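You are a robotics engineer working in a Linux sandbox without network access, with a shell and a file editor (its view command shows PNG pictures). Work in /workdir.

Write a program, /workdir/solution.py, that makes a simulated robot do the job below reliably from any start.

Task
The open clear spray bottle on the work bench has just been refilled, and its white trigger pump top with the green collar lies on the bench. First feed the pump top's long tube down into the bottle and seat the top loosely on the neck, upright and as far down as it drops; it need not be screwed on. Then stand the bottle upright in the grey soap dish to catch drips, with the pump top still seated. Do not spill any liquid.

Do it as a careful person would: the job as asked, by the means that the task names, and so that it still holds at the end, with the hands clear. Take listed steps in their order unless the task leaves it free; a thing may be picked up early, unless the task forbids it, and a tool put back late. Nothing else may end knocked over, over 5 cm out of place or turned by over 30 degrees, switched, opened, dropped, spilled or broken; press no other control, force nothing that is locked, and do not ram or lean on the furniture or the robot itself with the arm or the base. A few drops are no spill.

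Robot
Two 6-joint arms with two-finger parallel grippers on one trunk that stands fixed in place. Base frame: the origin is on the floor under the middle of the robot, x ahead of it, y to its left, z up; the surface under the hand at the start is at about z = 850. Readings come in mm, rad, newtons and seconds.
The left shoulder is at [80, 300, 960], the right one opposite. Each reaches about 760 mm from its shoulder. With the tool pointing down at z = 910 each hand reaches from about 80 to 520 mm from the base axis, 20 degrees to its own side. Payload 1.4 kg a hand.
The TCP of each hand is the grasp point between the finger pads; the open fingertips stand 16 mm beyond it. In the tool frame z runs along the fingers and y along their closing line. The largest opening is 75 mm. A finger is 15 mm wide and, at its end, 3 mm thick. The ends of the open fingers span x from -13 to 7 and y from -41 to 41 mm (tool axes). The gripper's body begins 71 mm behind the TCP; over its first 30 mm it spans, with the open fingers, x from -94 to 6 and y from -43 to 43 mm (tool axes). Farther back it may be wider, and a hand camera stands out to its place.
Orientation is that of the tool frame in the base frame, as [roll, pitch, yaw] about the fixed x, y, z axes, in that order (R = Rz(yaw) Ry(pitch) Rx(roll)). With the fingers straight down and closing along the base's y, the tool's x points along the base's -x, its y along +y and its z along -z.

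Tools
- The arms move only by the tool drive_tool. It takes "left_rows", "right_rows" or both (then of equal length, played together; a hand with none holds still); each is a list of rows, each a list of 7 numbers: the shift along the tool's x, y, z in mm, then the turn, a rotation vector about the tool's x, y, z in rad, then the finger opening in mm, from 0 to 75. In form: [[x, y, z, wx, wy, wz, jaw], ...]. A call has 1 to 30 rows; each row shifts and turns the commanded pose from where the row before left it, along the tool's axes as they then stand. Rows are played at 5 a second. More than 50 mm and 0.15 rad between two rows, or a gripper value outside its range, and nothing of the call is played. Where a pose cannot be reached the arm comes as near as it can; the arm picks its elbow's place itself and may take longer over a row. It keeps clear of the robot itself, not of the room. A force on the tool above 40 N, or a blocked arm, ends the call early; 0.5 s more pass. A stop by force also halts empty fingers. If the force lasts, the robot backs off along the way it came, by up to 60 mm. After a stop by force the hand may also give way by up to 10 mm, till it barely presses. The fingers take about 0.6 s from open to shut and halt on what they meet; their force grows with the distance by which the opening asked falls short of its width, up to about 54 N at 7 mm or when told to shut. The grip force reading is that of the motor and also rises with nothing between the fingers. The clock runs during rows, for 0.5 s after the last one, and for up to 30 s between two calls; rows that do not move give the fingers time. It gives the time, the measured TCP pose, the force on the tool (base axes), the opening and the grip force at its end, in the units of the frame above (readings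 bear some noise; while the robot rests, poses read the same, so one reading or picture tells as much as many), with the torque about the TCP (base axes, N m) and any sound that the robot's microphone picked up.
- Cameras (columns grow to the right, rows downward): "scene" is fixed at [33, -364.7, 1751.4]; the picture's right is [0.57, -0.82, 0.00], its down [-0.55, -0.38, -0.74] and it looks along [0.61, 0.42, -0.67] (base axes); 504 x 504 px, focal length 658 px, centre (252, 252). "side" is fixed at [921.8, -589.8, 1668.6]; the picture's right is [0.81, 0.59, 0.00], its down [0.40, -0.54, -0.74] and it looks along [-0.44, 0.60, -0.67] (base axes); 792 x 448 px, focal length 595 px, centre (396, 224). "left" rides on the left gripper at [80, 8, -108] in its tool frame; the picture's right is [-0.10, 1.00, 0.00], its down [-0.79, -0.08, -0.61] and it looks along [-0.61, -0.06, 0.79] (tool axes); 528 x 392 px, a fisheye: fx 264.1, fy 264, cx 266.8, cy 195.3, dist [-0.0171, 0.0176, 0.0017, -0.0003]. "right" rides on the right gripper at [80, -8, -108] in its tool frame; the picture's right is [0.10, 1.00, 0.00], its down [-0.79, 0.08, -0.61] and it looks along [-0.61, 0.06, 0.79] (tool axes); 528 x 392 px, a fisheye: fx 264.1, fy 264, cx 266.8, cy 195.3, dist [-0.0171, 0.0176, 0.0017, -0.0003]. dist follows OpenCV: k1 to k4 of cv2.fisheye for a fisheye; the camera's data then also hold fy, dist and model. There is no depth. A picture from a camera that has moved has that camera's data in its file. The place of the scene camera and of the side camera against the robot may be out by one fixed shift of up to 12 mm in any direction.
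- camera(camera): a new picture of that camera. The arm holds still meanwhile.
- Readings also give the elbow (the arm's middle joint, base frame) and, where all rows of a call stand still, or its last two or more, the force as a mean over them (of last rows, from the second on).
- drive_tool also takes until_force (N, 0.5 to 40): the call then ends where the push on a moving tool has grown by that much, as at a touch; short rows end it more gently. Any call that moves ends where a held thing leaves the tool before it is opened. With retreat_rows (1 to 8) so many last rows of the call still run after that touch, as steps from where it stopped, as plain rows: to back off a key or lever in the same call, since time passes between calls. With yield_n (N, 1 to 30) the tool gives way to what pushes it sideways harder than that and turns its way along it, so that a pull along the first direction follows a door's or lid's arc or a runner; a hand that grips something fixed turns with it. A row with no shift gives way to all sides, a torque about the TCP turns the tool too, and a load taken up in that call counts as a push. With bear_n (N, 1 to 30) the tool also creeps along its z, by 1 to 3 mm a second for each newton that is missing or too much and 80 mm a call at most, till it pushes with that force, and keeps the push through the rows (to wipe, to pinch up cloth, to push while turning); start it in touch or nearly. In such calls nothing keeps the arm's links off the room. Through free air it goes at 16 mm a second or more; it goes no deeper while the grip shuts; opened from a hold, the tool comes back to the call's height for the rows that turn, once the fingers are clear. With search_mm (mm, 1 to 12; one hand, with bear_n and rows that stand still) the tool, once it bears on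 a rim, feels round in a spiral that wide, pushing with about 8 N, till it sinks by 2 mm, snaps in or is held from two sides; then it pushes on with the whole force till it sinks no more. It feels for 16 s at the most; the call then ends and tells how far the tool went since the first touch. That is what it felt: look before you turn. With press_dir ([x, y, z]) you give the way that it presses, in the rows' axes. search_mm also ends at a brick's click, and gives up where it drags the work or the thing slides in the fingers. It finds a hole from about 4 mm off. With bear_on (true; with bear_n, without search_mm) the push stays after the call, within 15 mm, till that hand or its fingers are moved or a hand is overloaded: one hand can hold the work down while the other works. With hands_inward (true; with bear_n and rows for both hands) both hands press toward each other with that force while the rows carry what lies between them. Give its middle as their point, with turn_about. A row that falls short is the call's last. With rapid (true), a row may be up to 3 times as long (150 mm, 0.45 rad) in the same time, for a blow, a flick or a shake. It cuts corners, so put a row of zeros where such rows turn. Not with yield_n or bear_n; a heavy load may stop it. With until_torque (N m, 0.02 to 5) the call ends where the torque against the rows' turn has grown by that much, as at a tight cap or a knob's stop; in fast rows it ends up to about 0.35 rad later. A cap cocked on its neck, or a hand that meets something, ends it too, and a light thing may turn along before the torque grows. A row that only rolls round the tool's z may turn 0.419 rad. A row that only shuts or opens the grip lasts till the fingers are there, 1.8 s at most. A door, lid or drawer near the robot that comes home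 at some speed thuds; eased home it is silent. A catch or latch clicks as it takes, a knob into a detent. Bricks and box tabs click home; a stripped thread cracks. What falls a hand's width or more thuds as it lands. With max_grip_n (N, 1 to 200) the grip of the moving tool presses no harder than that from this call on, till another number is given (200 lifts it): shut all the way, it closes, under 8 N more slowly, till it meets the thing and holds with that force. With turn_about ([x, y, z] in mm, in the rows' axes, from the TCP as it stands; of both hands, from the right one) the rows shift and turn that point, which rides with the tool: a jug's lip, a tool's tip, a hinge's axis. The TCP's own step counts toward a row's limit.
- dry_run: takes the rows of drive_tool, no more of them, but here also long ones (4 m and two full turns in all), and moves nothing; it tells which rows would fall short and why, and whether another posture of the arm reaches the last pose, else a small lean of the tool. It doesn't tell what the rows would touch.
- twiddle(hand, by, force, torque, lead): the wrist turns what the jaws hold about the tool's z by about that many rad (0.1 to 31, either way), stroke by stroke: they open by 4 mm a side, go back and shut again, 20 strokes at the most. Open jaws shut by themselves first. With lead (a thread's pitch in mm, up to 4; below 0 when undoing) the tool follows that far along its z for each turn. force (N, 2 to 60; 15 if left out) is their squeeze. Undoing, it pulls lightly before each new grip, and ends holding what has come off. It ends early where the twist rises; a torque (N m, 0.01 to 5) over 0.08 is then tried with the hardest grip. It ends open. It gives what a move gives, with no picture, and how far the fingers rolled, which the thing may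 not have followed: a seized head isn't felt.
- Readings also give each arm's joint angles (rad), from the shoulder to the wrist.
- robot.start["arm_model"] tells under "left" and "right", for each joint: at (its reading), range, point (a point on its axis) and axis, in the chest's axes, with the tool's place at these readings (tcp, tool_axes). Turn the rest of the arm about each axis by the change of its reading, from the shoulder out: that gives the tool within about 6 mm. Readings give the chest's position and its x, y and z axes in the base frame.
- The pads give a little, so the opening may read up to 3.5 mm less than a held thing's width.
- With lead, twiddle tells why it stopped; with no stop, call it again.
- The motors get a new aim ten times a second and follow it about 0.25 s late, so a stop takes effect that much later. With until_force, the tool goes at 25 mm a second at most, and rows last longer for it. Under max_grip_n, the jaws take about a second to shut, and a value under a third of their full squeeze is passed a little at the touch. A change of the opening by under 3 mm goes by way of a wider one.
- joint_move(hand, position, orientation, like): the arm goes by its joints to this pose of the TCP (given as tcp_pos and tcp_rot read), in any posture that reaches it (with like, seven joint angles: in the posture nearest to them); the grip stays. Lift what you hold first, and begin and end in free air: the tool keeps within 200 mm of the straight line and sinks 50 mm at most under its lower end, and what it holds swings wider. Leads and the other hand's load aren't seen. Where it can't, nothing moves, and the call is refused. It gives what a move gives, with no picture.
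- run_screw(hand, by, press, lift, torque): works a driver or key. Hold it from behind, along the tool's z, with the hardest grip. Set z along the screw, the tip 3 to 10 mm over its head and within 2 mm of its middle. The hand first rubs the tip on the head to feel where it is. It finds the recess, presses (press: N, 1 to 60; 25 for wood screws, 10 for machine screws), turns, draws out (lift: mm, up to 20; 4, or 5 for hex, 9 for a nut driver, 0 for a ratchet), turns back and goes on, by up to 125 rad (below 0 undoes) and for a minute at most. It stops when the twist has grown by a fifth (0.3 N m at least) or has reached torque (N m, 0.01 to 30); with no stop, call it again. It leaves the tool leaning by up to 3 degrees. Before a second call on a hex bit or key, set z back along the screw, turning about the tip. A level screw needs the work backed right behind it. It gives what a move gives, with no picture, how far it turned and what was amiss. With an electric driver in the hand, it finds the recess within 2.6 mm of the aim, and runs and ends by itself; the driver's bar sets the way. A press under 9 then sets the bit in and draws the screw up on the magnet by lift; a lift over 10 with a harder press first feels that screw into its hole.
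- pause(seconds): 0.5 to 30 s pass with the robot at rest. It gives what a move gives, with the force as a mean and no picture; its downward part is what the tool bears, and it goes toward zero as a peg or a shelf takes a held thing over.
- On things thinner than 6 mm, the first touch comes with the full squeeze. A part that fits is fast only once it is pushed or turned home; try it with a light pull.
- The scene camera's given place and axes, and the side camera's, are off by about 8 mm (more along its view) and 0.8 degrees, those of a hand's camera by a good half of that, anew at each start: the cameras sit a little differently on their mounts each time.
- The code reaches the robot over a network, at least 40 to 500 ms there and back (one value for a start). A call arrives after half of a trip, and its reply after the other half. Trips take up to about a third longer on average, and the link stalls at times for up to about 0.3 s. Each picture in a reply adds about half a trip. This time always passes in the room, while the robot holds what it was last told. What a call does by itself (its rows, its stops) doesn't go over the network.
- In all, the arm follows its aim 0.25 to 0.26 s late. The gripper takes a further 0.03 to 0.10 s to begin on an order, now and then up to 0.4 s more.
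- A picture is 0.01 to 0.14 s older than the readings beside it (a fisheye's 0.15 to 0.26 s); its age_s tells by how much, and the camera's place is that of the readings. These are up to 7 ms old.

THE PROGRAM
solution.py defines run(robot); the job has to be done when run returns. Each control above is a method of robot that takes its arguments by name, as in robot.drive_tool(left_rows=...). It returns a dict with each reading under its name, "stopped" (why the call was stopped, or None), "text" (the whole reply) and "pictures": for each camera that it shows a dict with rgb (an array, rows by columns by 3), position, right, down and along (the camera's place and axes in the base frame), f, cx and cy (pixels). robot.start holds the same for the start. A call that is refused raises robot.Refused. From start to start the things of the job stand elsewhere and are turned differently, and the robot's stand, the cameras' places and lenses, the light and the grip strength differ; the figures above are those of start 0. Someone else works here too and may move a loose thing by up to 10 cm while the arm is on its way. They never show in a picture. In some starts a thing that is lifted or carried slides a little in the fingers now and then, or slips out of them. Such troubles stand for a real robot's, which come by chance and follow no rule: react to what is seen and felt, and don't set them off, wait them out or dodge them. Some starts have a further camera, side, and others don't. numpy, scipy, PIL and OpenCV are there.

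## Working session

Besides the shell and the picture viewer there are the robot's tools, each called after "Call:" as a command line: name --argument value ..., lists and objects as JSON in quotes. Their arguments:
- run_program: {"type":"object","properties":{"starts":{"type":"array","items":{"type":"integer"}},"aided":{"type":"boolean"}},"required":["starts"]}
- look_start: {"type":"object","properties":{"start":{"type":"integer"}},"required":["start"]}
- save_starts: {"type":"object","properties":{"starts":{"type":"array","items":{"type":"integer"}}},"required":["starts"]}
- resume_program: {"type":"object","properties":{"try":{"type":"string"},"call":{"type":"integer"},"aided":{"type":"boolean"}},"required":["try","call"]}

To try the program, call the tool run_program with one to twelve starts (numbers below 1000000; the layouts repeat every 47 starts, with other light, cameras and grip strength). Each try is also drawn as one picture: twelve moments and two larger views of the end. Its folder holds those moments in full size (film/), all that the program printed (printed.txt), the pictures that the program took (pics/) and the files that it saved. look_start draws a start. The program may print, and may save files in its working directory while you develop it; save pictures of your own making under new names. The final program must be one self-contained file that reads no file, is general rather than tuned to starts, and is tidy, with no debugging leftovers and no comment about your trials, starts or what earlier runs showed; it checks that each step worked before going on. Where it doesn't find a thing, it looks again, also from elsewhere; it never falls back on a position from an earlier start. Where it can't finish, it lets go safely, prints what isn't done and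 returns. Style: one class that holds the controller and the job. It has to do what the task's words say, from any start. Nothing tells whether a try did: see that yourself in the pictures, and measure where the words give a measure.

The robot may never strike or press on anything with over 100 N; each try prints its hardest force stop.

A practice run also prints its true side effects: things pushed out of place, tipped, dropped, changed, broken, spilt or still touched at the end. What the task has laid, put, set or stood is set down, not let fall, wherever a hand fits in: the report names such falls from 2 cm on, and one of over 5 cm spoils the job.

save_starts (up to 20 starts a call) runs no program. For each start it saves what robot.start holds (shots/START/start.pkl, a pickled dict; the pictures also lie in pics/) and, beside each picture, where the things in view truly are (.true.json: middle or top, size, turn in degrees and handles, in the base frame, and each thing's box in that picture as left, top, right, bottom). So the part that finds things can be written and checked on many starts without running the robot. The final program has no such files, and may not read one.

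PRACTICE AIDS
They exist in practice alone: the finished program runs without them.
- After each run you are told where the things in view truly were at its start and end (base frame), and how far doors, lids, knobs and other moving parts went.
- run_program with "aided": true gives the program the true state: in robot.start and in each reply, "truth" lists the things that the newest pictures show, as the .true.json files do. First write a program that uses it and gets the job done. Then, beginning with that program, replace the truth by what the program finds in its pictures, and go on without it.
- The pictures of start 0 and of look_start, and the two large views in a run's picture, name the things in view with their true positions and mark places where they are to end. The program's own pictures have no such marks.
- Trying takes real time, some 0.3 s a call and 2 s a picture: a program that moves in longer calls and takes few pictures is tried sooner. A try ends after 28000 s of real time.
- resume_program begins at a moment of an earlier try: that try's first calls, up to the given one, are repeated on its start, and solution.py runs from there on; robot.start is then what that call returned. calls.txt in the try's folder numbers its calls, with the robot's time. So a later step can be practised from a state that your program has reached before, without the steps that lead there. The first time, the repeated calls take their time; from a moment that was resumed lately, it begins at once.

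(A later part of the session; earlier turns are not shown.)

```bash
cd /workdir/dev; cat parts/12_shapes.py parts/20_arm.py parts/24_move.py
```

```text
# Heights on the bottle, in the dish and on the pump top, whose origin is the middle of its
# collar, with the nozzle toward +x. SEATED is that origin's height on the bottle.
WAIST, RIM, SEATED = 171.0, 238.0, 233.0
DISH_FLOOR = 9.0
COLLAR_EDGE, TUBE_TIP = -11.5, -217.0
FULL_DEPTH = RIM - SEATED - TUBE_TIP
WEIGHT = {"bottle": 2.6, "top": 0.3}
WIDTH = {"bottle": 42.5, "top": 32.0}
OPENING = {"bottle": OPEN, "top": 56.0}

# Each part is a stack of rings: height, half length, half width, squareness, shift along x.
# The head and the nozzle are stacked along x and shifted along z instead.
RINGS = {
    "body": [(0, 33.6, 19.6, 3, 0), (5, 36.3, 20.5, 3.2, 0), (40, 42.8, 21.5, 3.4, 0),
             (80, 47.2, 23.5, 3.3, 0), (110, 45.8, 26, 2.8, 0), (130, 42.8, 25.4, 2.7, 0),
             (145, 34.8, 23.6, 2.4, 0), (160, 22.3, 21.3, 2, 0)],
    "waist": [(160, 21.6, 21.6, 2, 0), (182, 22.2, 22.2, 2, 0), (194, 21.6, 21.6, 2, 0),
              (201, 20.2, 20.2, 2, 0), (207, 17.6, 17.6, 2, 0), (211, 14.4, 14.4, 2, 0)],
    "neck": [(216, 13.7, 13.7, 2, 0), (236, 14.1, 14.1, 2, 0)],
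    "dish": [(0.5, 46, 28.5, 4, 0), (8, 53, 35.6, 4.3, 0), (22.3, 61, 44, 4.5, 0)],
    "collar": [(-10.7, 16.9, 16.9, 2, 0), (10, 16.7, 16.7, 2, 0), (12, 15.6, 15.6, 2, 0)],
    "tube": [(-217, 2.4, 2.4, 2, 6), (-170, 2.4, 2.4, 2, 2.4), (-110, 2.2, 2.2, 2, 0),
             (-28, 2, 2, 2, 0)],
    "head": [(-39.5, 5, 6, 2.5, 31), (-32, 13.5, 9.5, 3, 37), (-21, 20, 12, 3, 38),
             (0, 23, 12.3, 3, 34), (15, 19, 12, 3, 35.6), (28, 14, 10.7, 3, 39),
             (44, 9.5, 10, 3, 41)],
    "nozzle": [(45, 8.5, 8.5, 3, 41), (54, 7.7, 7.7, 3, 41), (57, 4.3, 4.3, 2.5, 41)]}
CLOSED_ENDS = {"body": (1, 0), "waist": (0, 0), "neck": (0, 0), "tube": (1, 0)}
# The shapes that are fitted to pictures, and what each part counts toward a match.
SHAPES = {"bottle": {"body": 1, "waist": 0.5, "neck": 0.3}, "dish": {"dish": 1},
          "top": {"collar": 1, "tube": 1, "head": 0.2, "nozzle": 0.2},
          "cap": {"collar": 1, "head": 0.3, "nozzle": 0.3}}
GREEN_PARTS = ["collar", "nozzle"]
# The round stretches of bottle and top: a map, the span of its values, of heights and of radii.
ROUND = {"bottle": ("tint", (-0.03, 0.08), (175, 232), (12, 24)),
         "top": ("green", (0, 0.06), (-16, -3), (15, 19))}

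# For a first search: points of each thing, the map that they are looked up in, and a weight.
CIRCLE = np.array([(np.cos(a), np.sin(a), 0) for a in np.arange(8) * np.pi / 4])
PROBES = {
    "bottle": [(np.outer([135, 160, 180, 200, 215], UP), "bluish", 1),
               (CIRCLE * 22 + 15 * UP, "blue", 1)],
    "dish": [(CIRCLE * 35 + 15 * UP, "bluish", 1.2), (CIRCLE * 35 + 15 * UP, "blue", -0.7),
             (CIRCLE * 90 + 15 * UP, "bluish", -1)],
    "top": [(np.vstack([np.eye(3), -np.eye(3)]) * 10, "greenish", 1)],
    "tube": [(np.outer(np.arange(-205, -30, 15), UP), "thin", 1)],
    "head": [([(52, 0, 41)], "spot", 1), ([(-28, 0, 38), (20, 0, 42), (36, 0, 40)], "pale", 1)]}

# The doubt about a pose that is searched for, refined or held: mm along the base's axes and
# degrees about its own. A held thing may also have pivoted (degrees) or slid down (mm).
SPREAD = {"bottle": (10, 10, 4, 0.5, 0.5, 15), "dish": (10, 10, 1, 0, 0, 15),
          "top": (5, 5, 5, 4, 4, 12)}
FINE_SPREAD = {"bottle": (4, 4, 1, 0.1, 0.1, 2), "dish": (4, 4, 0.4, 0, 0, 5),
               "top": (2, 2, 2, 1, 1, 1.5)}
HOLD_SPREAD = {"bottle": (3, 3, 5, 2, 2, 2), "top": (4, 4, 4, 2, 4, 2), "cap": (3, 3, 3, 0.3, 1, 1)}
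PIVOTS = [0, 12, -12, 25, -25, 40, -40, 55, -55, 70, -70, 85, -85]
SLIDES = [0, 15, 30]
FAIR_MATCH, CLEAR_MATCH = 0.38, 0.62
SHADOW = {"bottle": 70, "dish": 20, "top": 25}

# For keeping clear: balls (x, y, z, radius) that cover the hand, one finger and the things.
BALLS = {
    "hand": [(x, y, -88, 26) for x in (-18, -70) for y in (-20, 20)]
    + [(-44, 0, -128, 33), (10, 0, -113, 12), (40, 0, -113, 12), (77, 0, -111, 20)],
    "finger": [(-1, 2, 8, 8), (-8, 4, -10, 13), (-10, 7, -34, 16), (-34, 6, -34, 13),
               (-12, 11, -58, 18), (-45, 10, -56, 18), (-80, 6, -66, 15)],
    "bottle": [(x, 0, z, 28) for x in (-22, 22) for z in (28, 60, 92, 124)]
    + [(0, 0, 160, 25), (0, 0, 190, 24), (0, 0, 223, 17)],
    "dish": [(x, y, 0, 26) for x in (-40, 0, 40) for y in (-22, 22)],
    "top": [(0, 0, 0, 19), (-19, 0, 38, 21), (14, 0, 38, 19), (45, 0, 41, 13), (34, 0, 10, 8),
            (41, 0, -14, 8)] + [(0, 0, z, 5) for z in range(-214, -20, 20)]}

FOREARM = np.vstack([np.linspace((1, 0, 0), (0, 1, 0), 6), (0, 0, 1)])


class SprayBottleJob:
    """The controller and the job. A step that fails raises RuntimeError."""

    def __init__(self, robot):
        self.robot = robot
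        self.reading = robot.start
        self.command = {hand: self.read_pose(hand) for hand in SIDE}
        self.jaw = {hand: OPEN for hand in SIDE}
        self.load = {hand: 0.0 for hand in SIDE}
        self.start_joints = {hand: self.read_joints(hand) for hand in SIDE}
        self.joint_error = {hand: np.zeros(6) for hand in SIDE}
        self.base_error = {hand: np.zeros(3) for hand in SIDE}
        self.mount_error = {hand: np.eye(4) for hand in SIDE}
        self.unblocked = {}
        self.random = np.random.default_rng(0)
        self.surfaces = {part: self.surface(part) for part in RINGS}
        self.where = {}
        self.bench_edge = 0.0
        self.clutter = np.zeros((0, 4))
        self.holder = self.held = self.taken_from = None
        self.holds = {}
        self.way_out = {}

    # ---------------------------------------------------------------- geometry

    @staticmethod
    def frame(position=(0, 0, 0), turn=(0, 0, 0)):
        """The pose with this position and rotation vector."""
        pose = np.eye(4)
        pose[:3, :3] = cv2.Rodrigues(np.array(turn, float))[0]
        pose[:3, 3] = position
        return pose

    @staticmethod
    def turned(axis, degrees):
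        """Turns about the axis "x", "y" or "z", as poses."""
        a, b = {"x": (1, 2), "y": (2, 0), "z": (0, 1)}[axis]
        angle = np.radians(degrees)
        pose = np.zeros(np.shape(angle) + (4, 4)) + np.eye(4)
        pose[..., a, a] = pose[..., b, b] = np.cos(angle)
        pose[..., b, a], pose[..., a, b] = np.sin(angle), -np.sin(angle)
        return pose

    @staticmethod
    def shifted(pose, shift):
        change = np.zeros(np.shape(shift)[:-1] + (4, 4))
        change[..., :3, 3] = shift
        return pose + change

    def raised(self, pose, height):
        return self.shifted(pose, np.multiply.outer(height, UP))

    def backed(self, pose, distance):
        return self.shifted(pose, -np.asarray(distance)[..., None] * pose[..., :3, 2])

    def aimed(self, position, heading, pitch, roll=0.0):
        """Tool poses whose fingers point along a heading, pitched down and rolled (degrees)."""
        axes = self.turned("z", heading) @ self.turned("y", 90 + pitch) @ self.turned("z", roll)
        return self.shifted(axes, position)

    @staticmethod
    def placed(pose, points):
        return np.asarray(points, float) @ pose[:3, :3].T + pose[:3, 3]

    @staticmethod
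    def turn_of(pose):
        return Rotation.from_matrix(pose[:3, :3]).as_rotvec()

    @staticmethod
    def heading_of(vector):
        return np.degrees(np.arctan2(vector[1], vector[0]))

    @staticmethod
    def tilt_of(pose):
        return np.degrees(np.arccos(np.clip(pose[2, 2], -1, 1)))

    @staticmethod
    def combinations(*choices):
        """One array for each list of choices; together they run through all combinations."""
        return np.reshape(np.meshgrid(*choices), (len(choices), -1))

    def apart(self, a, b):
        """The distance and the angle between two poses."""
        step = inv(a) @ b
        return norm(step[:3, 3]), norm(self.turn_of(step))

    # -------------------------------------------------------------- kinematics

    @staticmethod
    def arm_root(hand):
        return np.array([60.0, 300.0 * SIDE[hand], 960.0])

    def joints(self, hand, read):
        """Joint angles of read poses; out of reach, the elbow comes out straight."""
        x, y, z = np.moveaxis(read[..., :3, :] @ np.r_[WRIST, 1] - self.arm_root(hand), -1, 0)
        swing = np.arctan2(y, x)
        axes = self.turned("z", -np.degrees(swing)) @ read
        lean = (np.arctan2(axes[..., 0, 2], axes[..., 2, 2]) + 1) % (2 * np.pi) - 1
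        upper, fore, last = LINKS
        out, rise = np.hypot(x, y) - 20 - last * np.sin(lean), z - last * np.cos(lean)
        cosine = np.clip((out**2 + rise**2 - upper**2 - fore**2) / (2 * upper * fore), -1, 1)
        elbow = np.arccos(cosine)
        shoulder = np.arctan2(out, rise) - np.arctan2(fore * np.sin(elbow), upper + fore * cosine)
        return np.stack([swing, shoulder, elbow, lean - shoulder - elbow,
                         np.arcsin(np.clip(axes[..., 1, 2], -1, 1)),
                         np.arctan2(axes[..., 1, 0], axes[..., 1, 1])], axis=-1)

    def arm_points(self, hand, joints):
        """The elbow, the joint after it and the wrist."""
        swing, leans = joints[..., :1], np.cumsum(joints[..., 1:4], -1)
        out, rise = 20 + np.cumsum(LINKS * np.sin(leans), -1), np.cumsum(LINKS * np.cos(leans), -1)
        return self.arm_root(hand) + np.stack([out * np.cos(swing), out * np.sin(swing), rise], -1)

    def forward(self, hand, joints):
        """The read pose of these joint angles."""
        swing, shoulder, elbow, bend, sway, roll = np.moveaxis(np.degrees(joints), -1, 0)
        axes = (self.turned("z", swing) @ self.turned("y", shoulder + elbow + bend)
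                @ self.turned("x", -sway) @ self.turned("z", roll))
        wrist = self.arm_points(hand, joints)[..., 2, :]
        return self.shifted(axes, wrist - axes[..., :3, :3] @ WRIST)

    def pose_at(self, hand, joints):
        """The true pose at these read joint angles."""
        return self.shifted(self.forward(hand, joints + self.joint_error[hand]),
                            self.base_error[hand])

    def joints_for(self, hand, pose):
        """The read joint angles at which the tool truly has this pose."""
        return (self.joints(hand, self.shifted(pose, -self.base_error[hand]))
                - self.joint_error[hand])

    def slack(self, hand, poses):
        """How far the tightest joint stays from its end; negative if a pose is out of reach."""
        joints = self.joints_for(hand, poses)
        reach_left = 0.37 * (joints[..., 2] ** 2 - JOINT_LOW[2] ** 2)
        return np.minimum(np.minimum(joints - JOINT_LOW, JOINT_HIGH - joints).min(-1), reach_left)

    def read_pose(self, hand):
        turn = Rotation.from_euler("xyz", self.reading[hand + "_tcp_rot"]).as_rotvec()
        return self.frame(self.reading[hand + "_tcp_pos"], turn)

    def read_joints(self, hand):
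        return self.joints(hand, self.read_pose(hand))

    def pose(self, hand):
        return self.pose_at(hand, self.read_joints(hand))

    def gap(self, hand):
        return self.reading[hand + "_finger_gap"]

    def bearing(self, hand, pose):
        return self.heading_of(pose[:3, 3] - self.arm_root(hand))

    def eye_pose(self, hand, eye, heading, pitch, roll=0.0):
        """The tool pose that puts the hand's camera at this place."""
        return self.aimed(eye, heading, pitch, roll) @ self.frame((-80, -8 * SIDE[hand], 108))

    def mirrored_look(self, hand, look):
        (x, y, z), heading, pitch, roll = look
        sign = -SIDE[hand]
        return self.eye_pose(hand, (x, sign * y, z), sign * heading, pitch, sign * roll)

    # ------------------------------------------------------------------ motion

    @staticmethod
    def eased(steps):
        """Shares of a way that begin and end gently, none longer than one of so many steps."""
        even = np.linspace(0, 1, int(1.4 * steps) + 2)[1:]
        return 0.2 * even + 0.8 * even**2 * (3 - 2 * even)

    def line(self, start, end, step, turn):
        """Poses along a straight line, at most so many mm and rad apart."""
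        steps = max(np.divide(self.apart(start, end), (step, turn)))
        whole_turn, whole_shift = self.turn_of(inv(start) @ end), (end - start)[:3, 3]
        return [self.shifted(start @ self.frame(turn=whole_turn * share), whole_shift * share)
                for share in (self.eased(steps) if steps > 1 else [1])]

    def arc(self, hand, start, end, step):
        """Joint angles along a straight line between two postures, about so many mm apart."""
        poses = self.forward(hand, np.linspace(start, end, 5))
        distance, angle = np.sum([self.apart(a, b) for a, b in zip(poses, poses[1:])], axis=0)
        return start + np.outer(self.eased(max(distance, 330 * angle) / step), end - start)

    def sag(self, hand, joints):
        """How far the soft joints give under the hand's load."""
        heights = self.forward(hand, joints + np.eye(7, 6) / 1000)[:, 2, 3]
        return (heights[:6] - heights[6]) * self.load[hand] / STIFFNESS

    def commands(self, hand, postures, lag=0.0):
        """Read poses that lead the arm through postures, ahead by its friction and its sag."""
        path, before = [self.command[hand]], self.read_joints(hand)
        for joints in postures:
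            way = np.clip((joints - before) / 0.015, -1, 1)
            lag, before = lag + np.maximum(FRICTION - lag * np.sign(way), 0) * way, joints
            aim = np.clip(joints + lag + self.sag(hand, joints), JOINT_LOW, JOINT_HIGH)
            path += self.line(path[-1], self.forward(hand, aim), 49, 0.148)
        return path[1:]

    def drive(self, paths, rest=1):
        """Play read poses for one or both hands."""
        count = max(len(path) for path in paths.values()) + rest
        for first in range(0, count, 30):
            rows, command = {hand + "_rows": [] for hand in paths}, dict(self.command)
            for hand, path in paths.items():
                for index in range(first, min(first + 30, count)):
                    pose = path[index] if index < len(path) else command[hand]
                    step, command[hand] = inv(command[hand]) @ pose, pose
                    row = np.r_[step[:3, 3], self.turn_of(step), self.jaw[hand]]
                    rows[hand + "_rows"].append(row.tolist())
            self.reading = self.robot.drive_tool(**rows, max_grip_n=GRIP_FORCE)
            stopped = self.reading["stopped"]
            cut_short = stopped or "out of reach" in self.reading["text"]
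            for hand in paths:
                self.command[hand] = self.read_pose(hand) if cut_short else command[hand]
            self.follow_hand()
            if stopped:
                raise RuntimeError(f"a move was stopped: {stopped}")
            if cut_short:
                return

    def follow_hand(self):
        for thing, hold in self.holds.items():
            self.where[thing] = self.pose(self.holder) @ hold

    def slide(self, hand, *goals, step=18.0):
        """Go straight through poses, allowing for how far the joints now trail their command."""
        now, poses = self.read_joints(hand), [self.pose(hand)]
        for goal in goals:
            poses += self.line(poses[-1], goal, step, step / 250)
        lag = self.joints(hand, self.command[hand]) - now - self.sag(hand, now)
        self.drive({hand: self.commands(hand, self.joints_for(hand, np.array(poses[1:])), lag)})

    def settle(self, hand, goal, within=2.0, step=18.0, tries=4):
        """Go straight to a pose and correct until the tool is there."""
        for _ in range(tries):
            distance, angle = self.apart(self.pose(hand), goal)
            if distance < within and angle < 0.008 + 0.004 * within:
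                return
            self.slide(hand, goal, step=step)

    def bear(self, hand, load):
        """Aim at where the hand now is, so that it bears this load (N) and presses on nothing."""
        self.load[hand] = load
        goal = self.commands(hand, [self.read_joints(hand)])[-1]
        self.drive({hand: self.line(self.command[hand], goal, 10, 0.04)})

    def set_jaw(self, hand, opening):
        self.jaw[hand] = opening
        self.drive({hand: []}, rest=2)

    # ----------------------------------------------------------- keeping clear

    @staticmethod
    def balls(name, poses):
        balls = np.array(BALLS[name], float)
        moved = np.column_stack([balls[:, :3], np.ones(len(balls))]) @ np.swapaxes(poses, -1, -2)
        moved[..., 3] = balls[:, 3]
        return moved

    def arm_balls(self, hand, poses, opening=None):
        """Balls that cover the forearm and the hand; with no opening given, also what it holds."""
        forearm = FOREARM @ self.arm_points(hand, self.joints_for(hand, poses))
        balls = [np.insert(forearm, 3, 42, axis=-1), self.balls("hand", poses)]
        if opening is None and hand == self.holder:
            balls += [self.balls(thing, poses @ hold) for thing, hold in self.holds.items()]
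        for side in (1, -1):
            shift = side * (opening or self.gap(hand)) / 2
            finger = self.shifted(np.diag([1, side, 1, 1]), (0, shift, 0))
            balls.append(self.balls("finger", poses @ finger))
        return np.concatenate(balls, -2)

    def obstacles(self, without=()):
        """Balls for the clutter and for the loose things that are not held."""
        return np.vstack([self.clutter] + [self.balls(thing, pose) for thing, pose in self.where.items()
                                           if thing not in without and thing not in self.holds])

    def all_obstacles(self, hand):
        """The obstacles together with the other arm."""
        return np.vstack([self.obstacles(), self.arm_balls(OTHER[hand], self.pose(OTHER[hand]))])

    @staticmethod
    def gaps(balls, others):
        """For each ball, the space between it and the nearest of the others."""
        distances, nearest = KDTree(others[:, :3]).query(balls[..., :3], k=4)
        return (distances - others[nearest, 3]).min(-1) - balls[..., 3]

    def clearance(self, hand, poses, obstacles, opening=None):
        """The arm's distance from the obstacles, and its height over the bench."""
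        balls = self.arm_balls(hand, poses, opening)
        return self.gaps(balls, obstacles).min(-1), (balls[..., 2] - balls[..., 3]).min(-1) - BENCH

    def travel(self, hand, goal):
        """Go to a pose by the shortest way that keeps clear, over at most two stopovers."""
        start, obstacles = self.pose(hand), self.all_obstacles(hand)
        stops = [self.mirrored_look(hand, look) for look in SURVEY_LOOKS + CALIBRATION_LOOKS[:4]]
        for pose in (start, goal):
            inward = -self.turned("z", self.bearing(hand, pose))[:3, 0]
            stops += [self.backed(pose, 60)] + [
                self.shifted(pose, back * inward + rise * UP) for back, rise
                in ((0, 80), (0, 170), (40, 280), (70, 0), (70, 110), (150, 40), (150, 200))]
        joints = self.joints_for(hand, np.array([start, goal] + stops)).clip(JOINT_LOW, JOINT_HIGH)
        poses = self.pose_at(hand, joints)
        costs = cdist(joints, joints) * 100 + cdist(poses[:, :3, 3], poses[:, :3, 3]) + 30
        if hand == self.holder:
            costs += 3 * np.maximum(self.bench_edge + 90 - poses[:, 0, 3], 0)
        between = range(2, len(joints))
        routes = sorted([(0, 1)] + [(0, a, 1) for a in between]
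                        + [(0, a, b, 1) for a in between for b in between if a != b],
                        key=lambda route: costs[route[:-1], route[1:]].sum())
        room_at_ends = np.minimum(*self.clearance(hand, poses[:2], obstacles))

        @cache
        def leeway(a, b):
            postures = np.linspace(joints[a], joints[b], int(costs[a, b] / 20) + 3)
            room = np.minimum(*self.clearance(hand, self.pose_at(hand, postures), obstacles))
            wanted = (room_at_ends + 120 * cdist(postures, joints[:2]) - 5).min(1, initial=30)
            return (room - wanted).min()

        for shortfall in (0, 15):
            for route in routes:
                legs = list(zip(route, route[1:]))
                if all(leeway(a, b) > -shortfall for a, b in legs):
                    step = 36 if hand == self.holder else 47
                    postures = [self.arc(hand, joints[a], joints[b], step) for a, b in legs]
                    return self.drive({hand: self.commands(hand, np.vstack(postures))})
        raise RuntimeError(f"the {hand} arm has no clear way")
```

```bash
cd /workdir/dev; cat parts/30_see.py parts/40_plan.py
```

```text
    # -------------------------------------------------------------- perception

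    @staticmethod
    def surface(part):
        """A grid of points and normals on a part."""
        rings = np.array(RINGS[part], float)
        lids, (first, last) = rings[[0, -1]] * [1, 0.7, 0.7, 1, 1], CLOSED_ENDS.get(part, (1, 1))
        rings = np.vstack([lids[:first], rings, lids[1:1 + last]])
        run = np.r_[0, np.cumsum(np.ceil(np.hypot(*np.diff(rings[:, :2], axis=0).T) / 1.5))]
        height, length, width, square, shift = (
            np.interp(np.arange(run[-1] + 1), run, values)[:, None] for values in rings.T)
        angle = np.linspace(0, 2 * np.pi, 17 if part == "tube" else 81)
        radius = (abs(np.cos(angle)) ** square + abs(np.sin(angle)) ** square) ** (-1 / square)
        points = np.stack([shift + length * radius * np.cos(angle),
                           width * radius * np.sin(angle), height + 0 * angle], axis=-1)
        normals = np.cross(np.gradient(points, axis=1), np.gradient(points, axis=0))
        grid = np.stack([points, normals / norm(normals, axis=-1, keepdims=True)], 2)
        return grid[..., ::-1] if part in ("head", "nozzle") else grid

    def maps(self, view):
        """Colour evidence. Bottle, tube and dish are all a little bluer than bench and walls."""
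        if "maps" not in view:
            unblocked = self.unblocked[view["hand"]] > 0
            colour = cv2.GaussianBlur(np.float32(view["rgb"]), (0, 0), 0.8)
            colour /= np.median(colour[unblocked], axis=0)
            red, green, blue = np.log(colour + 0.2).transpose(2, 0, 1)
            tint = blue - (red + green) / 2
            greenness = np.minimum(green - red, 2.5 * (green - blue))
            greenish = np.clip((greenness - 0.1) / 0.15, 0, 1) * (tint > -0.05)
            spot = cv2.dilate(greenish, np.ones((7, 7)))
            ridge = cv2.morphologyEx(tint, cv2.MORPH_TOPHAT, np.ones((13, 13))) * (1 - spot)
            dark = np.uint8((colour.max(2) < 0.35) & (greenness < 0.1) & (tint < 0.06))
            view["maps"] = {
                "tint": tint, "green": greenness / 5, "greenish": greenish, "spot": spot,
                "free": np.float32(unblocked & (cv2.dilate(dark, np.ones((3, 3))) == 0)),
                "pale": np.clip(tint / 0.03, 0, 1),
                "bluish": np.clip((tint - 0.02) / 0.03, 0, 1) * (tint < 0.45),
                "blue": np.clip((tint - 0.13) / 0.05, 0, 1) * (tint < 0.45),
                "thin": cv2.dilate(np.clip((ridge - 0.02) / 0.02, 0, 1), np.ones((5, 5)))}
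        return view["maps"]

    def sample(self, view, name, pixels):
        """A map's values at pixels; zero outside the picture."""
        return ndimage.map_coordinates(self.maps(view)[name], [pixels[..., 1], pixels[..., 0]],
                                       order=1)

    def rate(self, probes, views, places, turns):
        """How well the colours at a thing's probes fit, for many places or many turns."""
        rating = 0
        for points, name, weight in PROBES[probes]:
            points = np.asarray(points, float) @ np.swapaxes(turns, -1, -2) + places[..., None, :]
            hits, seen = 0, 0
            for view in views:
                pixels = self.project(view, points)
                free = self.sample(view, "free", pixels)
                hits, seen = hits + free * self.sample(view, name, pixels), seen + free
            rating += weight * hits.mean(-1) / np.maximum(seen.mean(-1), 2)
        return rating

    def outline(self, part, view, pose):
        """Points on a part's silhouette in a picture: in its own axes, as pixels, and inward."""
        grid = self.surfaces[part]
        eye = self.placed(inv(pose), view["pose"][:3, 3])
        facing = ((eye - grid[:, :, 0]) * grid[:, :, 1]).sum(-1)
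        found = []
        for cells, values in ((grid, facing), (grid.swapaxes(0, 1), facing.T)):
            flips = values[:-1] * values[1:] < 0
            before, after = values[:-1][flips, None, None], values[1:][flips, None, None]
            found.append((cells[:-1][flips] * after - cells[1:][flips] * before) / (after - before))
        points, normals = np.concatenate(found).swapaxes(0, 1)
        pixels = self.project(view, self.placed(pose, points))
        inward = self.project(view, self.placed(pose, points - 0.1 * normals)) - pixels
        inward /= norm(inward, axis=1, keepdims=True)
        _, keep = np.unique((pixels - 2 * inward) // 3 @ [1, 4096], return_index=True)
        return points[keep], pixels[keep], inward[keep]

    def edge_profiles(self, part, view, pixels, inward, offsets):
        """How clearly a part's colour begins at each offset from its outline, and could at best."""
        where = pixels[:, None] + inward[:, None] * offsets[:, None]
        colour = self.sample(view, "green" if part in GREEN_PARTS else "tint", where)
        free = self.sample(view, "free", where)

        def farther_in(values, distance):
            return ndimage.shift(values, (0, -2 * distance), order=0, mode="nearest")

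        outside = farther_in(ndimage.uniform_filter1d(colour, 5), -3)
        contrast = farther_in(colour, 1 if part == "tube" else 2) - outside
        rise = np.gradient(colour, offsets, axis=1)
        strength = np.maximum(rise, 0) / np.hypot(ndimage.maximum_filter1d(rise, 9), 0.005)
        strength *= np.clip((contrast - 0.008) / 0.017, 0, 1)
        if part in GREEN_PARTS:
            free, plain = farther_in(free, 3), 1
        else:
            plain = np.clip((0.08 - abs(outside)) / 0.04, 0, 1) * (contrast > -0.02)
        return strength * free * (0.15 + 0.85 * plain), free * (0.35 + 0.65 * plain)

    def sway(self, view, place):
        """Three shifts by which a place may seem off in a picture: across, up and along the sight."""
        sight = place - view["pose"][:3, 3]
        distance = norm(sight)
        axes = self.aimed(place, self.heading_of(sight), -np.degrees(np.arcsin(sight[2] / distance)))
        return (axes[:3, :3] * (np.array([1.5, 1, 0]) + distance * np.array([3, 3, 30]) / 1000)).T

    def fit(self, shape, views, start, spread):
        """The pose near start at which an outline best follows the edges, and its match (0 to 1)."""
        doubts = np.array([np.diag(spread[:3]), np.diag(np.radians(spread[3:]))]
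                          + [self.sway(view, start[:3, 3]) for view in views])
        guess, pose = np.zeros((len(doubts), 3)), start
        for reach in (45, 15, 6):
            offsets = np.arange(-reach - 3, reach + 3.1, 0.5)
            profiles, slopes, owners = [], [], []
            for index, view in enumerate(views, 2):
                seen = self.shifted(pose, guess[index] @ doubts[index])
                for part in SHAPES[shape]:
                    points, pixels, inward = self.outline(part, view, seen)
                    nudged = self.project(view, self.placed(seen, points) + np.eye(3)[:, None] / 10)
                    slope = np.zeros((len(points),) + guess.shape)
                    slope[:, 0] = slope[:, index] = 10 * ((nudged - pixels) * inward).sum(2).T
                    slope[:, 1] = np.cross(points, slope[:, 0] @ seen[:3, :3])
                    slopes.append(np.einsum("kij,nkj->nki", doubts, slope).reshape(-1, guess.size))
                    profiles.append(self.edge_profiles(part, view, pixels, inward, offsets))
                    owners += [part] * len(points)
            (strength, free), slope = np.concatenate(profiles, axis=1), np.concatenate(slopes)
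            step = self.best_step(strength, offsets, slope, guess.ravel(), reach / 45)
            guess += step.reshape(-1, 3)
            pose = self.shifted(pose @ self.frame(turn=step[3:6] @ doubts[1]), step[:3] @ doubts[0])
        near = np.abs(offsets - (slope @ step)[:, None]) < 0.8
        strength, free, owners = (strength * near).max(1), (free * near).max(1), np.array(owners)
        member = np.array([owners == part for part in SHAPES[shape]])
        weights = (np.minimum(member @ free, 40) + 5) * list(SHAPES[shape].values())
        return pose, np.average(member @ strength / (member @ free + 3), weights=weights)

    def best_step(self, strength, offsets, slope, guess, doubt):
        """The step that lays most outline points on edges: a narrowing search, then a polish."""
        useful = strength.max(1) > 0.1
        strength, slope, step = strength[useful] ** 2, slope[useful], np.zeros(len(guess))
        if len(slope) < 5:
            return step
        doubt = np.eye(len(step)) * doubt**2
        for _ in range(10):
            steps = self.random.multivariate_normal(step, doubt, 300, method="cholesky")
            shifts = steps @ slope.T
            width = max(np.median(shifts.std(0)) / 2, 0.5)
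            table = ndimage.gaussian_filter1d(strength, 2 * width) * np.hypot(1, width)
            table[:, [0, -1]] = 0
            cells = np.clip(2 * (shifts - offsets[0]) + 0.5, 0, len(offsets) - 1).astype(int)
            merit = table[np.arange(len(table)), cells].sum(1) - ((guess + steps) ** 2).sum(1)
            best = steps[np.argsort(merit)[-40:]]
            doubt = 0.8 * (best - step).T @ (best - step) / 40 + 0.1 * doubt
            step = best.mean(0)
        for width in (2.5, 2, 1.5, 1.5, 1.2, 1.2):
            pull = strength ** 2 * np.exp(-0.5 * ((offsets - (slope @ step)[:, None]) / width) ** 2)
            mass = pull.sum(1) + 1e-9
            weighted = slope.T * mass / (mass + 1)
            step = np.linalg.solve(weighted @ slope + 2 * np.eye(len(step)),
                                   weighted @ (pull @ offsets / mass) - 2 * guess)
        return step

    def first_guesses(self, thing, views, place):
        """Poses from which to fit a thing that seems to be at a place."""
        if thing != "top":
            return self.shifted(self.turned("z", np.arange(0, 180, 45)), place)
        nearby = place + np.mgrid[-8:9:2, -8:9:2, -8:9:2].reshape(3, -1).T
        place = nearby[self.rate("top", views, nearby, np.eye(3)).argsort()[-40:]].mean(0)
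        turns = Rotation.random(16000, self.random).as_matrix()
        turns = turns[place[2] + TUBE_TIP * turns[:, 2, 2] > BENCH - 12]
        rating, guesses = self.rate("tube", views, place, turns), []
        for _ in range(2):
            turn = turns[rating.argmax()]
            rating[turns[:, :, 2] @ turn[:, 2] > 0.98] = 0
            rolled = turn @ self.turned("z", np.arange(0, 360, 10))[:, :3, :3]
            fitness = ndimage.uniform_filter1d(self.rate("head", views, place, rolled), 3, mode="wrap")
            guesses.append(self.frame(place, self.turn_of(rolled[fitness.argmax()])))
        return guesses

    def search(self, thing, views, low, high):
        """Poses and matches for the likeliest places of a thing between two corners."""
        places = np.mgrid[tuple(slice(a, b + 1, 9.0) for a, b in zip(low, high))].reshape(3, -1).T
        if thing == "top":
            green = sum(self.sample(view, "spot", self.project(view, places)) for view in views)
            places = places[green.argsort()[-8000:]]
        rating, found = self.rate(thing, views, places, np.eye(3)), []
        for _ in range(4):
            if rating.max() < 0.3 or any(match > CLEAR_MATCH for _, match in found):
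                break
            place = places[rating.argmax()]
            rating[norm(places - place, axis=1) < 45] = 0
            found += [self.fit(thing, views, guess, SPREAD[thing])
                      for guess in self.first_guesses(thing, views, place)]
        return found

    def note(self, thing, found):
        """Adopt the best of some poses and matches, if it is good enough."""
        pose, match = max(found, key=lambda entry: entry[1], default=(None, 0))
        if match > FAIR_MATCH:
            self.where[thing] = pose
            if thing == self.held:
                change = inv(self.pose(self.holder)) @ pose @ inv(self.holds[thing])
                self.holds = {part: change @ hold for part, hold in self.holds.items()}
                self.follow_hand()
        return match > FAIR_MATCH

    def locate(self, thing, views, low=(230, -650, BENCH), high=(900, 550, BENCH)):
        """Find a loose thing where it was last seen, or else between two corners."""
        found = []
        if thing in self.where:
            found.append(self.fit(thing, views, self.where[thing], SPREAD[thing]))
        if not found or found[0][1] < CLEAR_MATCH:
            found += self.search(thing, views, low, high)
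        return self.note(thing, found)

    def shape_of(self, thing):
        return "cap" if thing == "top" and self.tube_depth() > 120 else thing

    def confirm(self, thing, views, refine=True):
        """Check that a loose thing is still where it was, and refine its pose."""
        shape, before = self.shape_of(thing), self.where[thing]
        pose, match = self.fit(shape, views, before, SPREAD[thing])
        distance, angle = self.apart(pose, before)
        if match < FAIR_MATCH or distance > 12 or angle > 0.35:
            raise RuntimeError(f"the {thing} is not seen where it was")
        if refine:
            self.where[thing] = self.fit(shape, views, before, FINE_SPREAD[thing])[0]

    def grip_has_changed(self):
        return abs(self.gap(self.holder) - WIDTH[self.held]) > 4.5

    def check_hold(self, views):
        """Measure how the held thing now sits between the fingers, where it may slide or pivot."""
        thing, tool, found = self.held, self.pose(self.holder), []
        shape, changed = self.shape_of(thing), self.grip_has_changed()
        if self.gap(self.holder) < 15 or changed and thing == "bottle":
            raise RuntimeError(f"the {thing} has slipped from the fingers")
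        for pivot, slide in self.combinations(PIVOTS if shape == "top" else [0],
                                              SLIDES if changed or thing == "bottle" else [0]).T:
            start = tool @ self.turned("y", pivot) @ self.holds[thing] @ self.frame(-slide * UP)
            pose, match = self.fit(shape, views, start, HOLD_SPREAD[shape])
            found.append((pose, match - abs(pivot) / 500))
            if match > CLEAR_MATCH:
                break
        if not self.note(thing, found):
            raise RuntimeError(f"the {thing} is not seen in the fingers")

    def mirror_line(self, thing, view, side):
        """How far to the side of its expected place a round stretch's axis is seen."""
        name, values, heights, (least, most) = ROUND[thing]
        axis = self.placed(self.where[thing], np.outer(range(*heights), UP))
        points = axis[:, None] + np.outer(np.arange(-180, 181) / 5, side)
        colour = self.sample(view, name, self.project(view, points)).clip(*values)
        rise = ndimage.gaussian_filter(colour, (1, 3), order=(0, 1))
        middles, radii = np.arange(120, 241)[:, None], np.arange(5 * least, 5 * most)
        paired = np.maximum(rise[:, middles - radii], 0) * np.maximum(-rise[:, middles + radii], 0)
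        return (paired.sum((0, 2)).argmax() - 60) / 5

    def sight_neck(self):
        """Correct the neck's place against the collar by what each camera sees across its sight."""
        sides, offsets = [], []
        for view in self.look_with_both():
            side = np.cross(UP, (self.where["top"] - view["pose"])[:3, 3])
            sides.append(side / norm(side))
            neck, collar = (self.mirror_line(thing, view, sides[-1]) for thing in ("bottle", "top"))
            offsets.append(neck - collar)
        correction = np.linalg.lstsq(sides, offsets, rcond=0.2)[0].clip(-6, 6)
        self.where["bottle"] = self.shifted(self.where["bottle"], correction)
        return correction

    def pooled(self, views, name, points):
        """A map's values at points, view by view, masked where a view does not show them."""
        pixels = [self.project(view, points) for view in views]
        return np.ma.array([self.sample(view, name, at) for view, at in zip(views, pixels)],
                           mask=[self.sample(view, "free", at) < 0.99
                                 for view, at in zip(views, pixels)])

    def find_bench_edge(self, views):
        """The bench begins where the green of the cabinet under it ends."""
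        points = np.moveaxis(np.mgrid[200:640:5.0, -400:300:10.0, BENCH:BENCH + 1], 0, -1)[:, :, 0]
        green = np.ma.median(self.pooled(views, "green", points), axis=(0, 2))
        self.bench_edge = points[(green[:-4] - green[4:]).argmax() + 2, 0, 0]

    def map_clutter(self, views):
        """Whatever else stands on the bench: columns that look coloured from all sides."""
        places = np.mgrid[self.bench_edge + 60:900:25, -650:551:25, BENCH + 12:BENCH + 240:25]
        balls = np.insert(np.moveaxis(places, 0, -1), 3, 18, axis=-1)
        tint = abs(self.pooled(views, "tint", balls[..., :3]))
        solid = (tint.count(0) >= 4) & (tint.min(0).filled(0) > 0.02)
        for thing, pose in self.where.items():
            solid &= self.gaps(balls, self.balls(thing, pose)) > SHADOW[thing]
        self.clutter = balls[np.logical_and.accumulate(solid, axis=2)]

    # ---------------------------------------------------------------- planning

    def tube_depth(self):
        """How far the tube is down the bottle; negative if it is not in the neck."""
        top = inv(self.where["bottle"]) @ self.where["top"]
        depth = RIM - self.placed(top, TUBE_TIP * UP)[2]
        return depth if norm(self.placed(top, (TUBE_TIP + depth) * UP) - RIM * UP) < 20 else -1

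    def top_is_seated(self):
        return self.tube_depth() > FULL_DEPTH - 8 and self.tilt_of(self.where["top"]) < 9

    def cargo(self, thing):
        """What moves when a thing is carried."""
        return ["bottle", "top"] if thing == "bottle" and self.tube_depth() > 0 else [thing]

    def effort(self, hand, poses, obstacles, opening):
        """A cost for each pose that grows as reach or room runs out; infinite without either."""
        slack, cost = self.slack(hand, poses), np.full(poses.shape[:-2], np.inf)
        reached = slack > (0 if hand == self.holder else 0.08)
        room, height = self.clearance(hand, poses[reached], obstacles, opening)
        cost[reached] = np.where((room > 3) & (height > 0), 2 * np.maximum(25 - room, 0), np.inf)
        return cost + 100 * np.maximum(0.3 - slack, 0)

    def grips(self, hand, thing, pose):
        """The tool poses, in a thing's frame, at which a hand can take it, and their costs."""
        if thing == "top":
            spin, pitch, flip, depth = self.combinations(
                (0, 12, -12, 24, -24, 82, -82, 90, -90, 98, -98), (0, 8, -8, 16), (0, 180), (10, 0, -3))
            grips = self.backed(self.aimed(np.zeros(3), spin, pitch, flip), -depth)
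            costs = np.minimum(abs(spin), 40) + abs(pitch) / 2 + flip / 10 + 2 * (10 - depth)
            costs[(abs(spin) > 45) & (depth > 0)] = np.inf
        else:
            heading, pitch = self.combinations(range(0, 360, 6), (0, 10, -10, 20))
            grips, costs = self.backed(self.aimed(WAIST * UP, heading, pitch), -6), abs(pitch - 5) / 2
            if "top" in self.cargo(thing):
                head = self.balls("top", pose @ inv(self.where[thing]) @ self.where["top"])[:6]
                for opening in (WIDTH[thing], OPEN):
                    costs += self.effort(hand, pose @ grips, head, opening) / 2
        tools = pose @ grips
        tools = np.array([tools, self.raised(tools, 30), self.backed(tools, STANDOFF)])
        costs += self.effort(hand, tools, self.obstacles(self.cargo(thing)), OPENING[thing]).mean(0)
        return grips[costs < np.inf], costs[costs < np.inf]

    def ways(self, thing, courses, start=None):
        """For each course, a series of poses of a thing: the cost and the best hand and grip."""
        obstacles = self.obstacles(self.cargo(thing))
        tables, choices = [np.full((len(courses), 1), np.inf)], [(None, None)]
        for hand in [self.holder] if self.held and start is None else SIDE:
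            if self.held and start is None:
                grips, costs = inv(self.holds[thing])[None], 0
            else:
                grips, costs = self.grips(hand, thing, self.where[thing] if start is None else start)
            tools = courses[:, None] @ grips[:, None]
            tools = np.concatenate([tools, self.backed(tools[:, :, -1:], STANDOFF)], 2)
            tables.append(costs + self.effort(hand, tools, obstacles, OPENING[thing]).mean(2))
            choices += [(hand, grip) for grip in grips]
        table = np.hstack(tables)
        return table.min(1), [choices[index] for index in table.argmin(1)]

    @staticmethod
    def cheapest(thing, costs, choices, goals):
        """The plan with the least cost; None if there is no possible one."""
        if np.isfinite(costs).any():
            return Plan(thing, *choices[costs.argmin()], goals[costs.argmin()], costs.min())
        return None

    def feeding(self, heading, away, lean, depth):
        """Poses of the top with its tube so deep in the neck. At first it leans toward the arm."""
        lean = lean * np.interp(depth, (25, 80, 140, 190), (1, 0.6, 0.3, 0))
        axes = self.turned("z", away) @ self.turned("y", -lean) @ self.turned("z", heading - away)
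        along = np.add(depth, TUBE_TIP - 12)
        bend = np.interp(along, *np.transpose(RINGS["tube"])[[0, 4]])
        through = self.shifted(axes, self.placed(self.where["bottle"], (RIM - 12) * UP))
        return through @ self.shifted(np.eye(4), -np.stack([bend, 0 * bend, along], -1))

    def plan_feeding(self):
        """How to put the top on the bottle; the goal is a heading, a direction and a lean."""
        bearings = [self.bearing(hand, self.where["bottle"]) for hand in SIDE]
        styles = self.combinations(range(0, 360, 8), bearings, (0, 5, 9, 13))
        costs, choices = self.ways("top", self.feeding(*styles[..., None], [-HOVER, 80, 140, 210]))
        return self.cheapest("top", costs + styles[2] / 2, choices, styles.T)

    def unhandiness(self, thing, poses):
        """A cost for resting poses of a thing that are far from either arm or close to others."""
        balls = self.balls(thing, poses)
        room = self.gaps(balls, self.obstacles(self.cargo(thing))).min(-1)
        reach = np.max([norm((poses[..., :3, 3] - self.arm_root(hand))[..., :2], axis=-1)
                        for hand in SIDE], axis=0)
        unsafe = (room < 15) | (balls[..., 0].min(-1) < self.bench_edge + 45)
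        return np.maximum(reach - 540, 0) / 2 + np.maximum(70 - room, 0) + 1000 * unsafe

    def free_spots(self, thing):
        """The handiest poses in which a thing can rest on the bench, and their costs."""
        if thing == "bottle":
            rests = self.turned("z", np.arange(0, 360, 15))
        else:
            heading, roll, drop = self.combinations((75, -75, 30, -30), (0, 90, -90), (0, 12))
            rests = self.raised(self.aimed(np.zeros(3), heading, -11 * (roll == 0), roll),
                                np.where(roll == 0, 53, 18) + drop)
        places = self.combinations(np.arange(max(self.bench_edge + 70, 470), self.bench_edge + 330, 30),
                                   range(-300, 301, 30), [BENCH]).T
        poses = self.shifted(rests, places[:, None]).reshape(-1, 4, 4)
        costs = (self.unhandiness(thing, poses) + (poses[:, 2, 3] - BENCH) / 4
                 + norm((poses - self.where[thing])[:, :2, 3], axis=1) / 10)
        best = costs.argsort()[:min(200, (costs < 1000).sum())]
        return poses[best], costs[best]

    def landings(self, poses):
        return self.raised(poses[:, None], [40, 0])

    def dish_goals(self):
        return self.raised(self.where["dish"], DISH_FLOOR) @ self.turned("z", [0, 180])

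    def plan_into_dish(self):
        goals = self.dish_goals()
        return self.cheapest("bottle", *self.ways("bottle", self.landings(goals)), goals)

    def plan_shifting(self, thing):
        """How to put a thing on a handier spot, from which one grip takes it to its goal."""
        spots, unhandy = self.free_spots(thing)
        costs, choices = self.ways(thing, self.landings(spots))
        bearings = np.array([self.bearing(hand, self.where["bottle"]) for hand in SIDE])
        goals = self.dish_goals() if thing == "bottle" else self.feeding(bearings, bearings, 13, -HOVER)
        onward = [self.ways(thing, self.landings(spots), goal)[0] for goal in goals]
        return self.cheapest(thing, costs + unhandy + np.min(onward, 0, initial=200), choices, spots)

    def plan_next(self):
        """What to pick up next. Things are shifted only where the job's next step needs it."""
        if self.top_is_seated():
            return self.plan_into_dish() or self.plan_shifting("bottle")
        gain = (self.unhandiness("bottle", self.where["bottle"])
                - self.free_spots("bottle")[1].min(initial=1000))
        first, second = ("bottle", "top") if gain > 20 else ("top", "bottle")
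        feeding = self.plan_feeding()
        if feeding and (feeding.cost < 55 or first == "top" or self.tube_depth() > 0):
            return feeding
        return self.plan_shifting(first) or feeding or self.plan_shifting(second)
```

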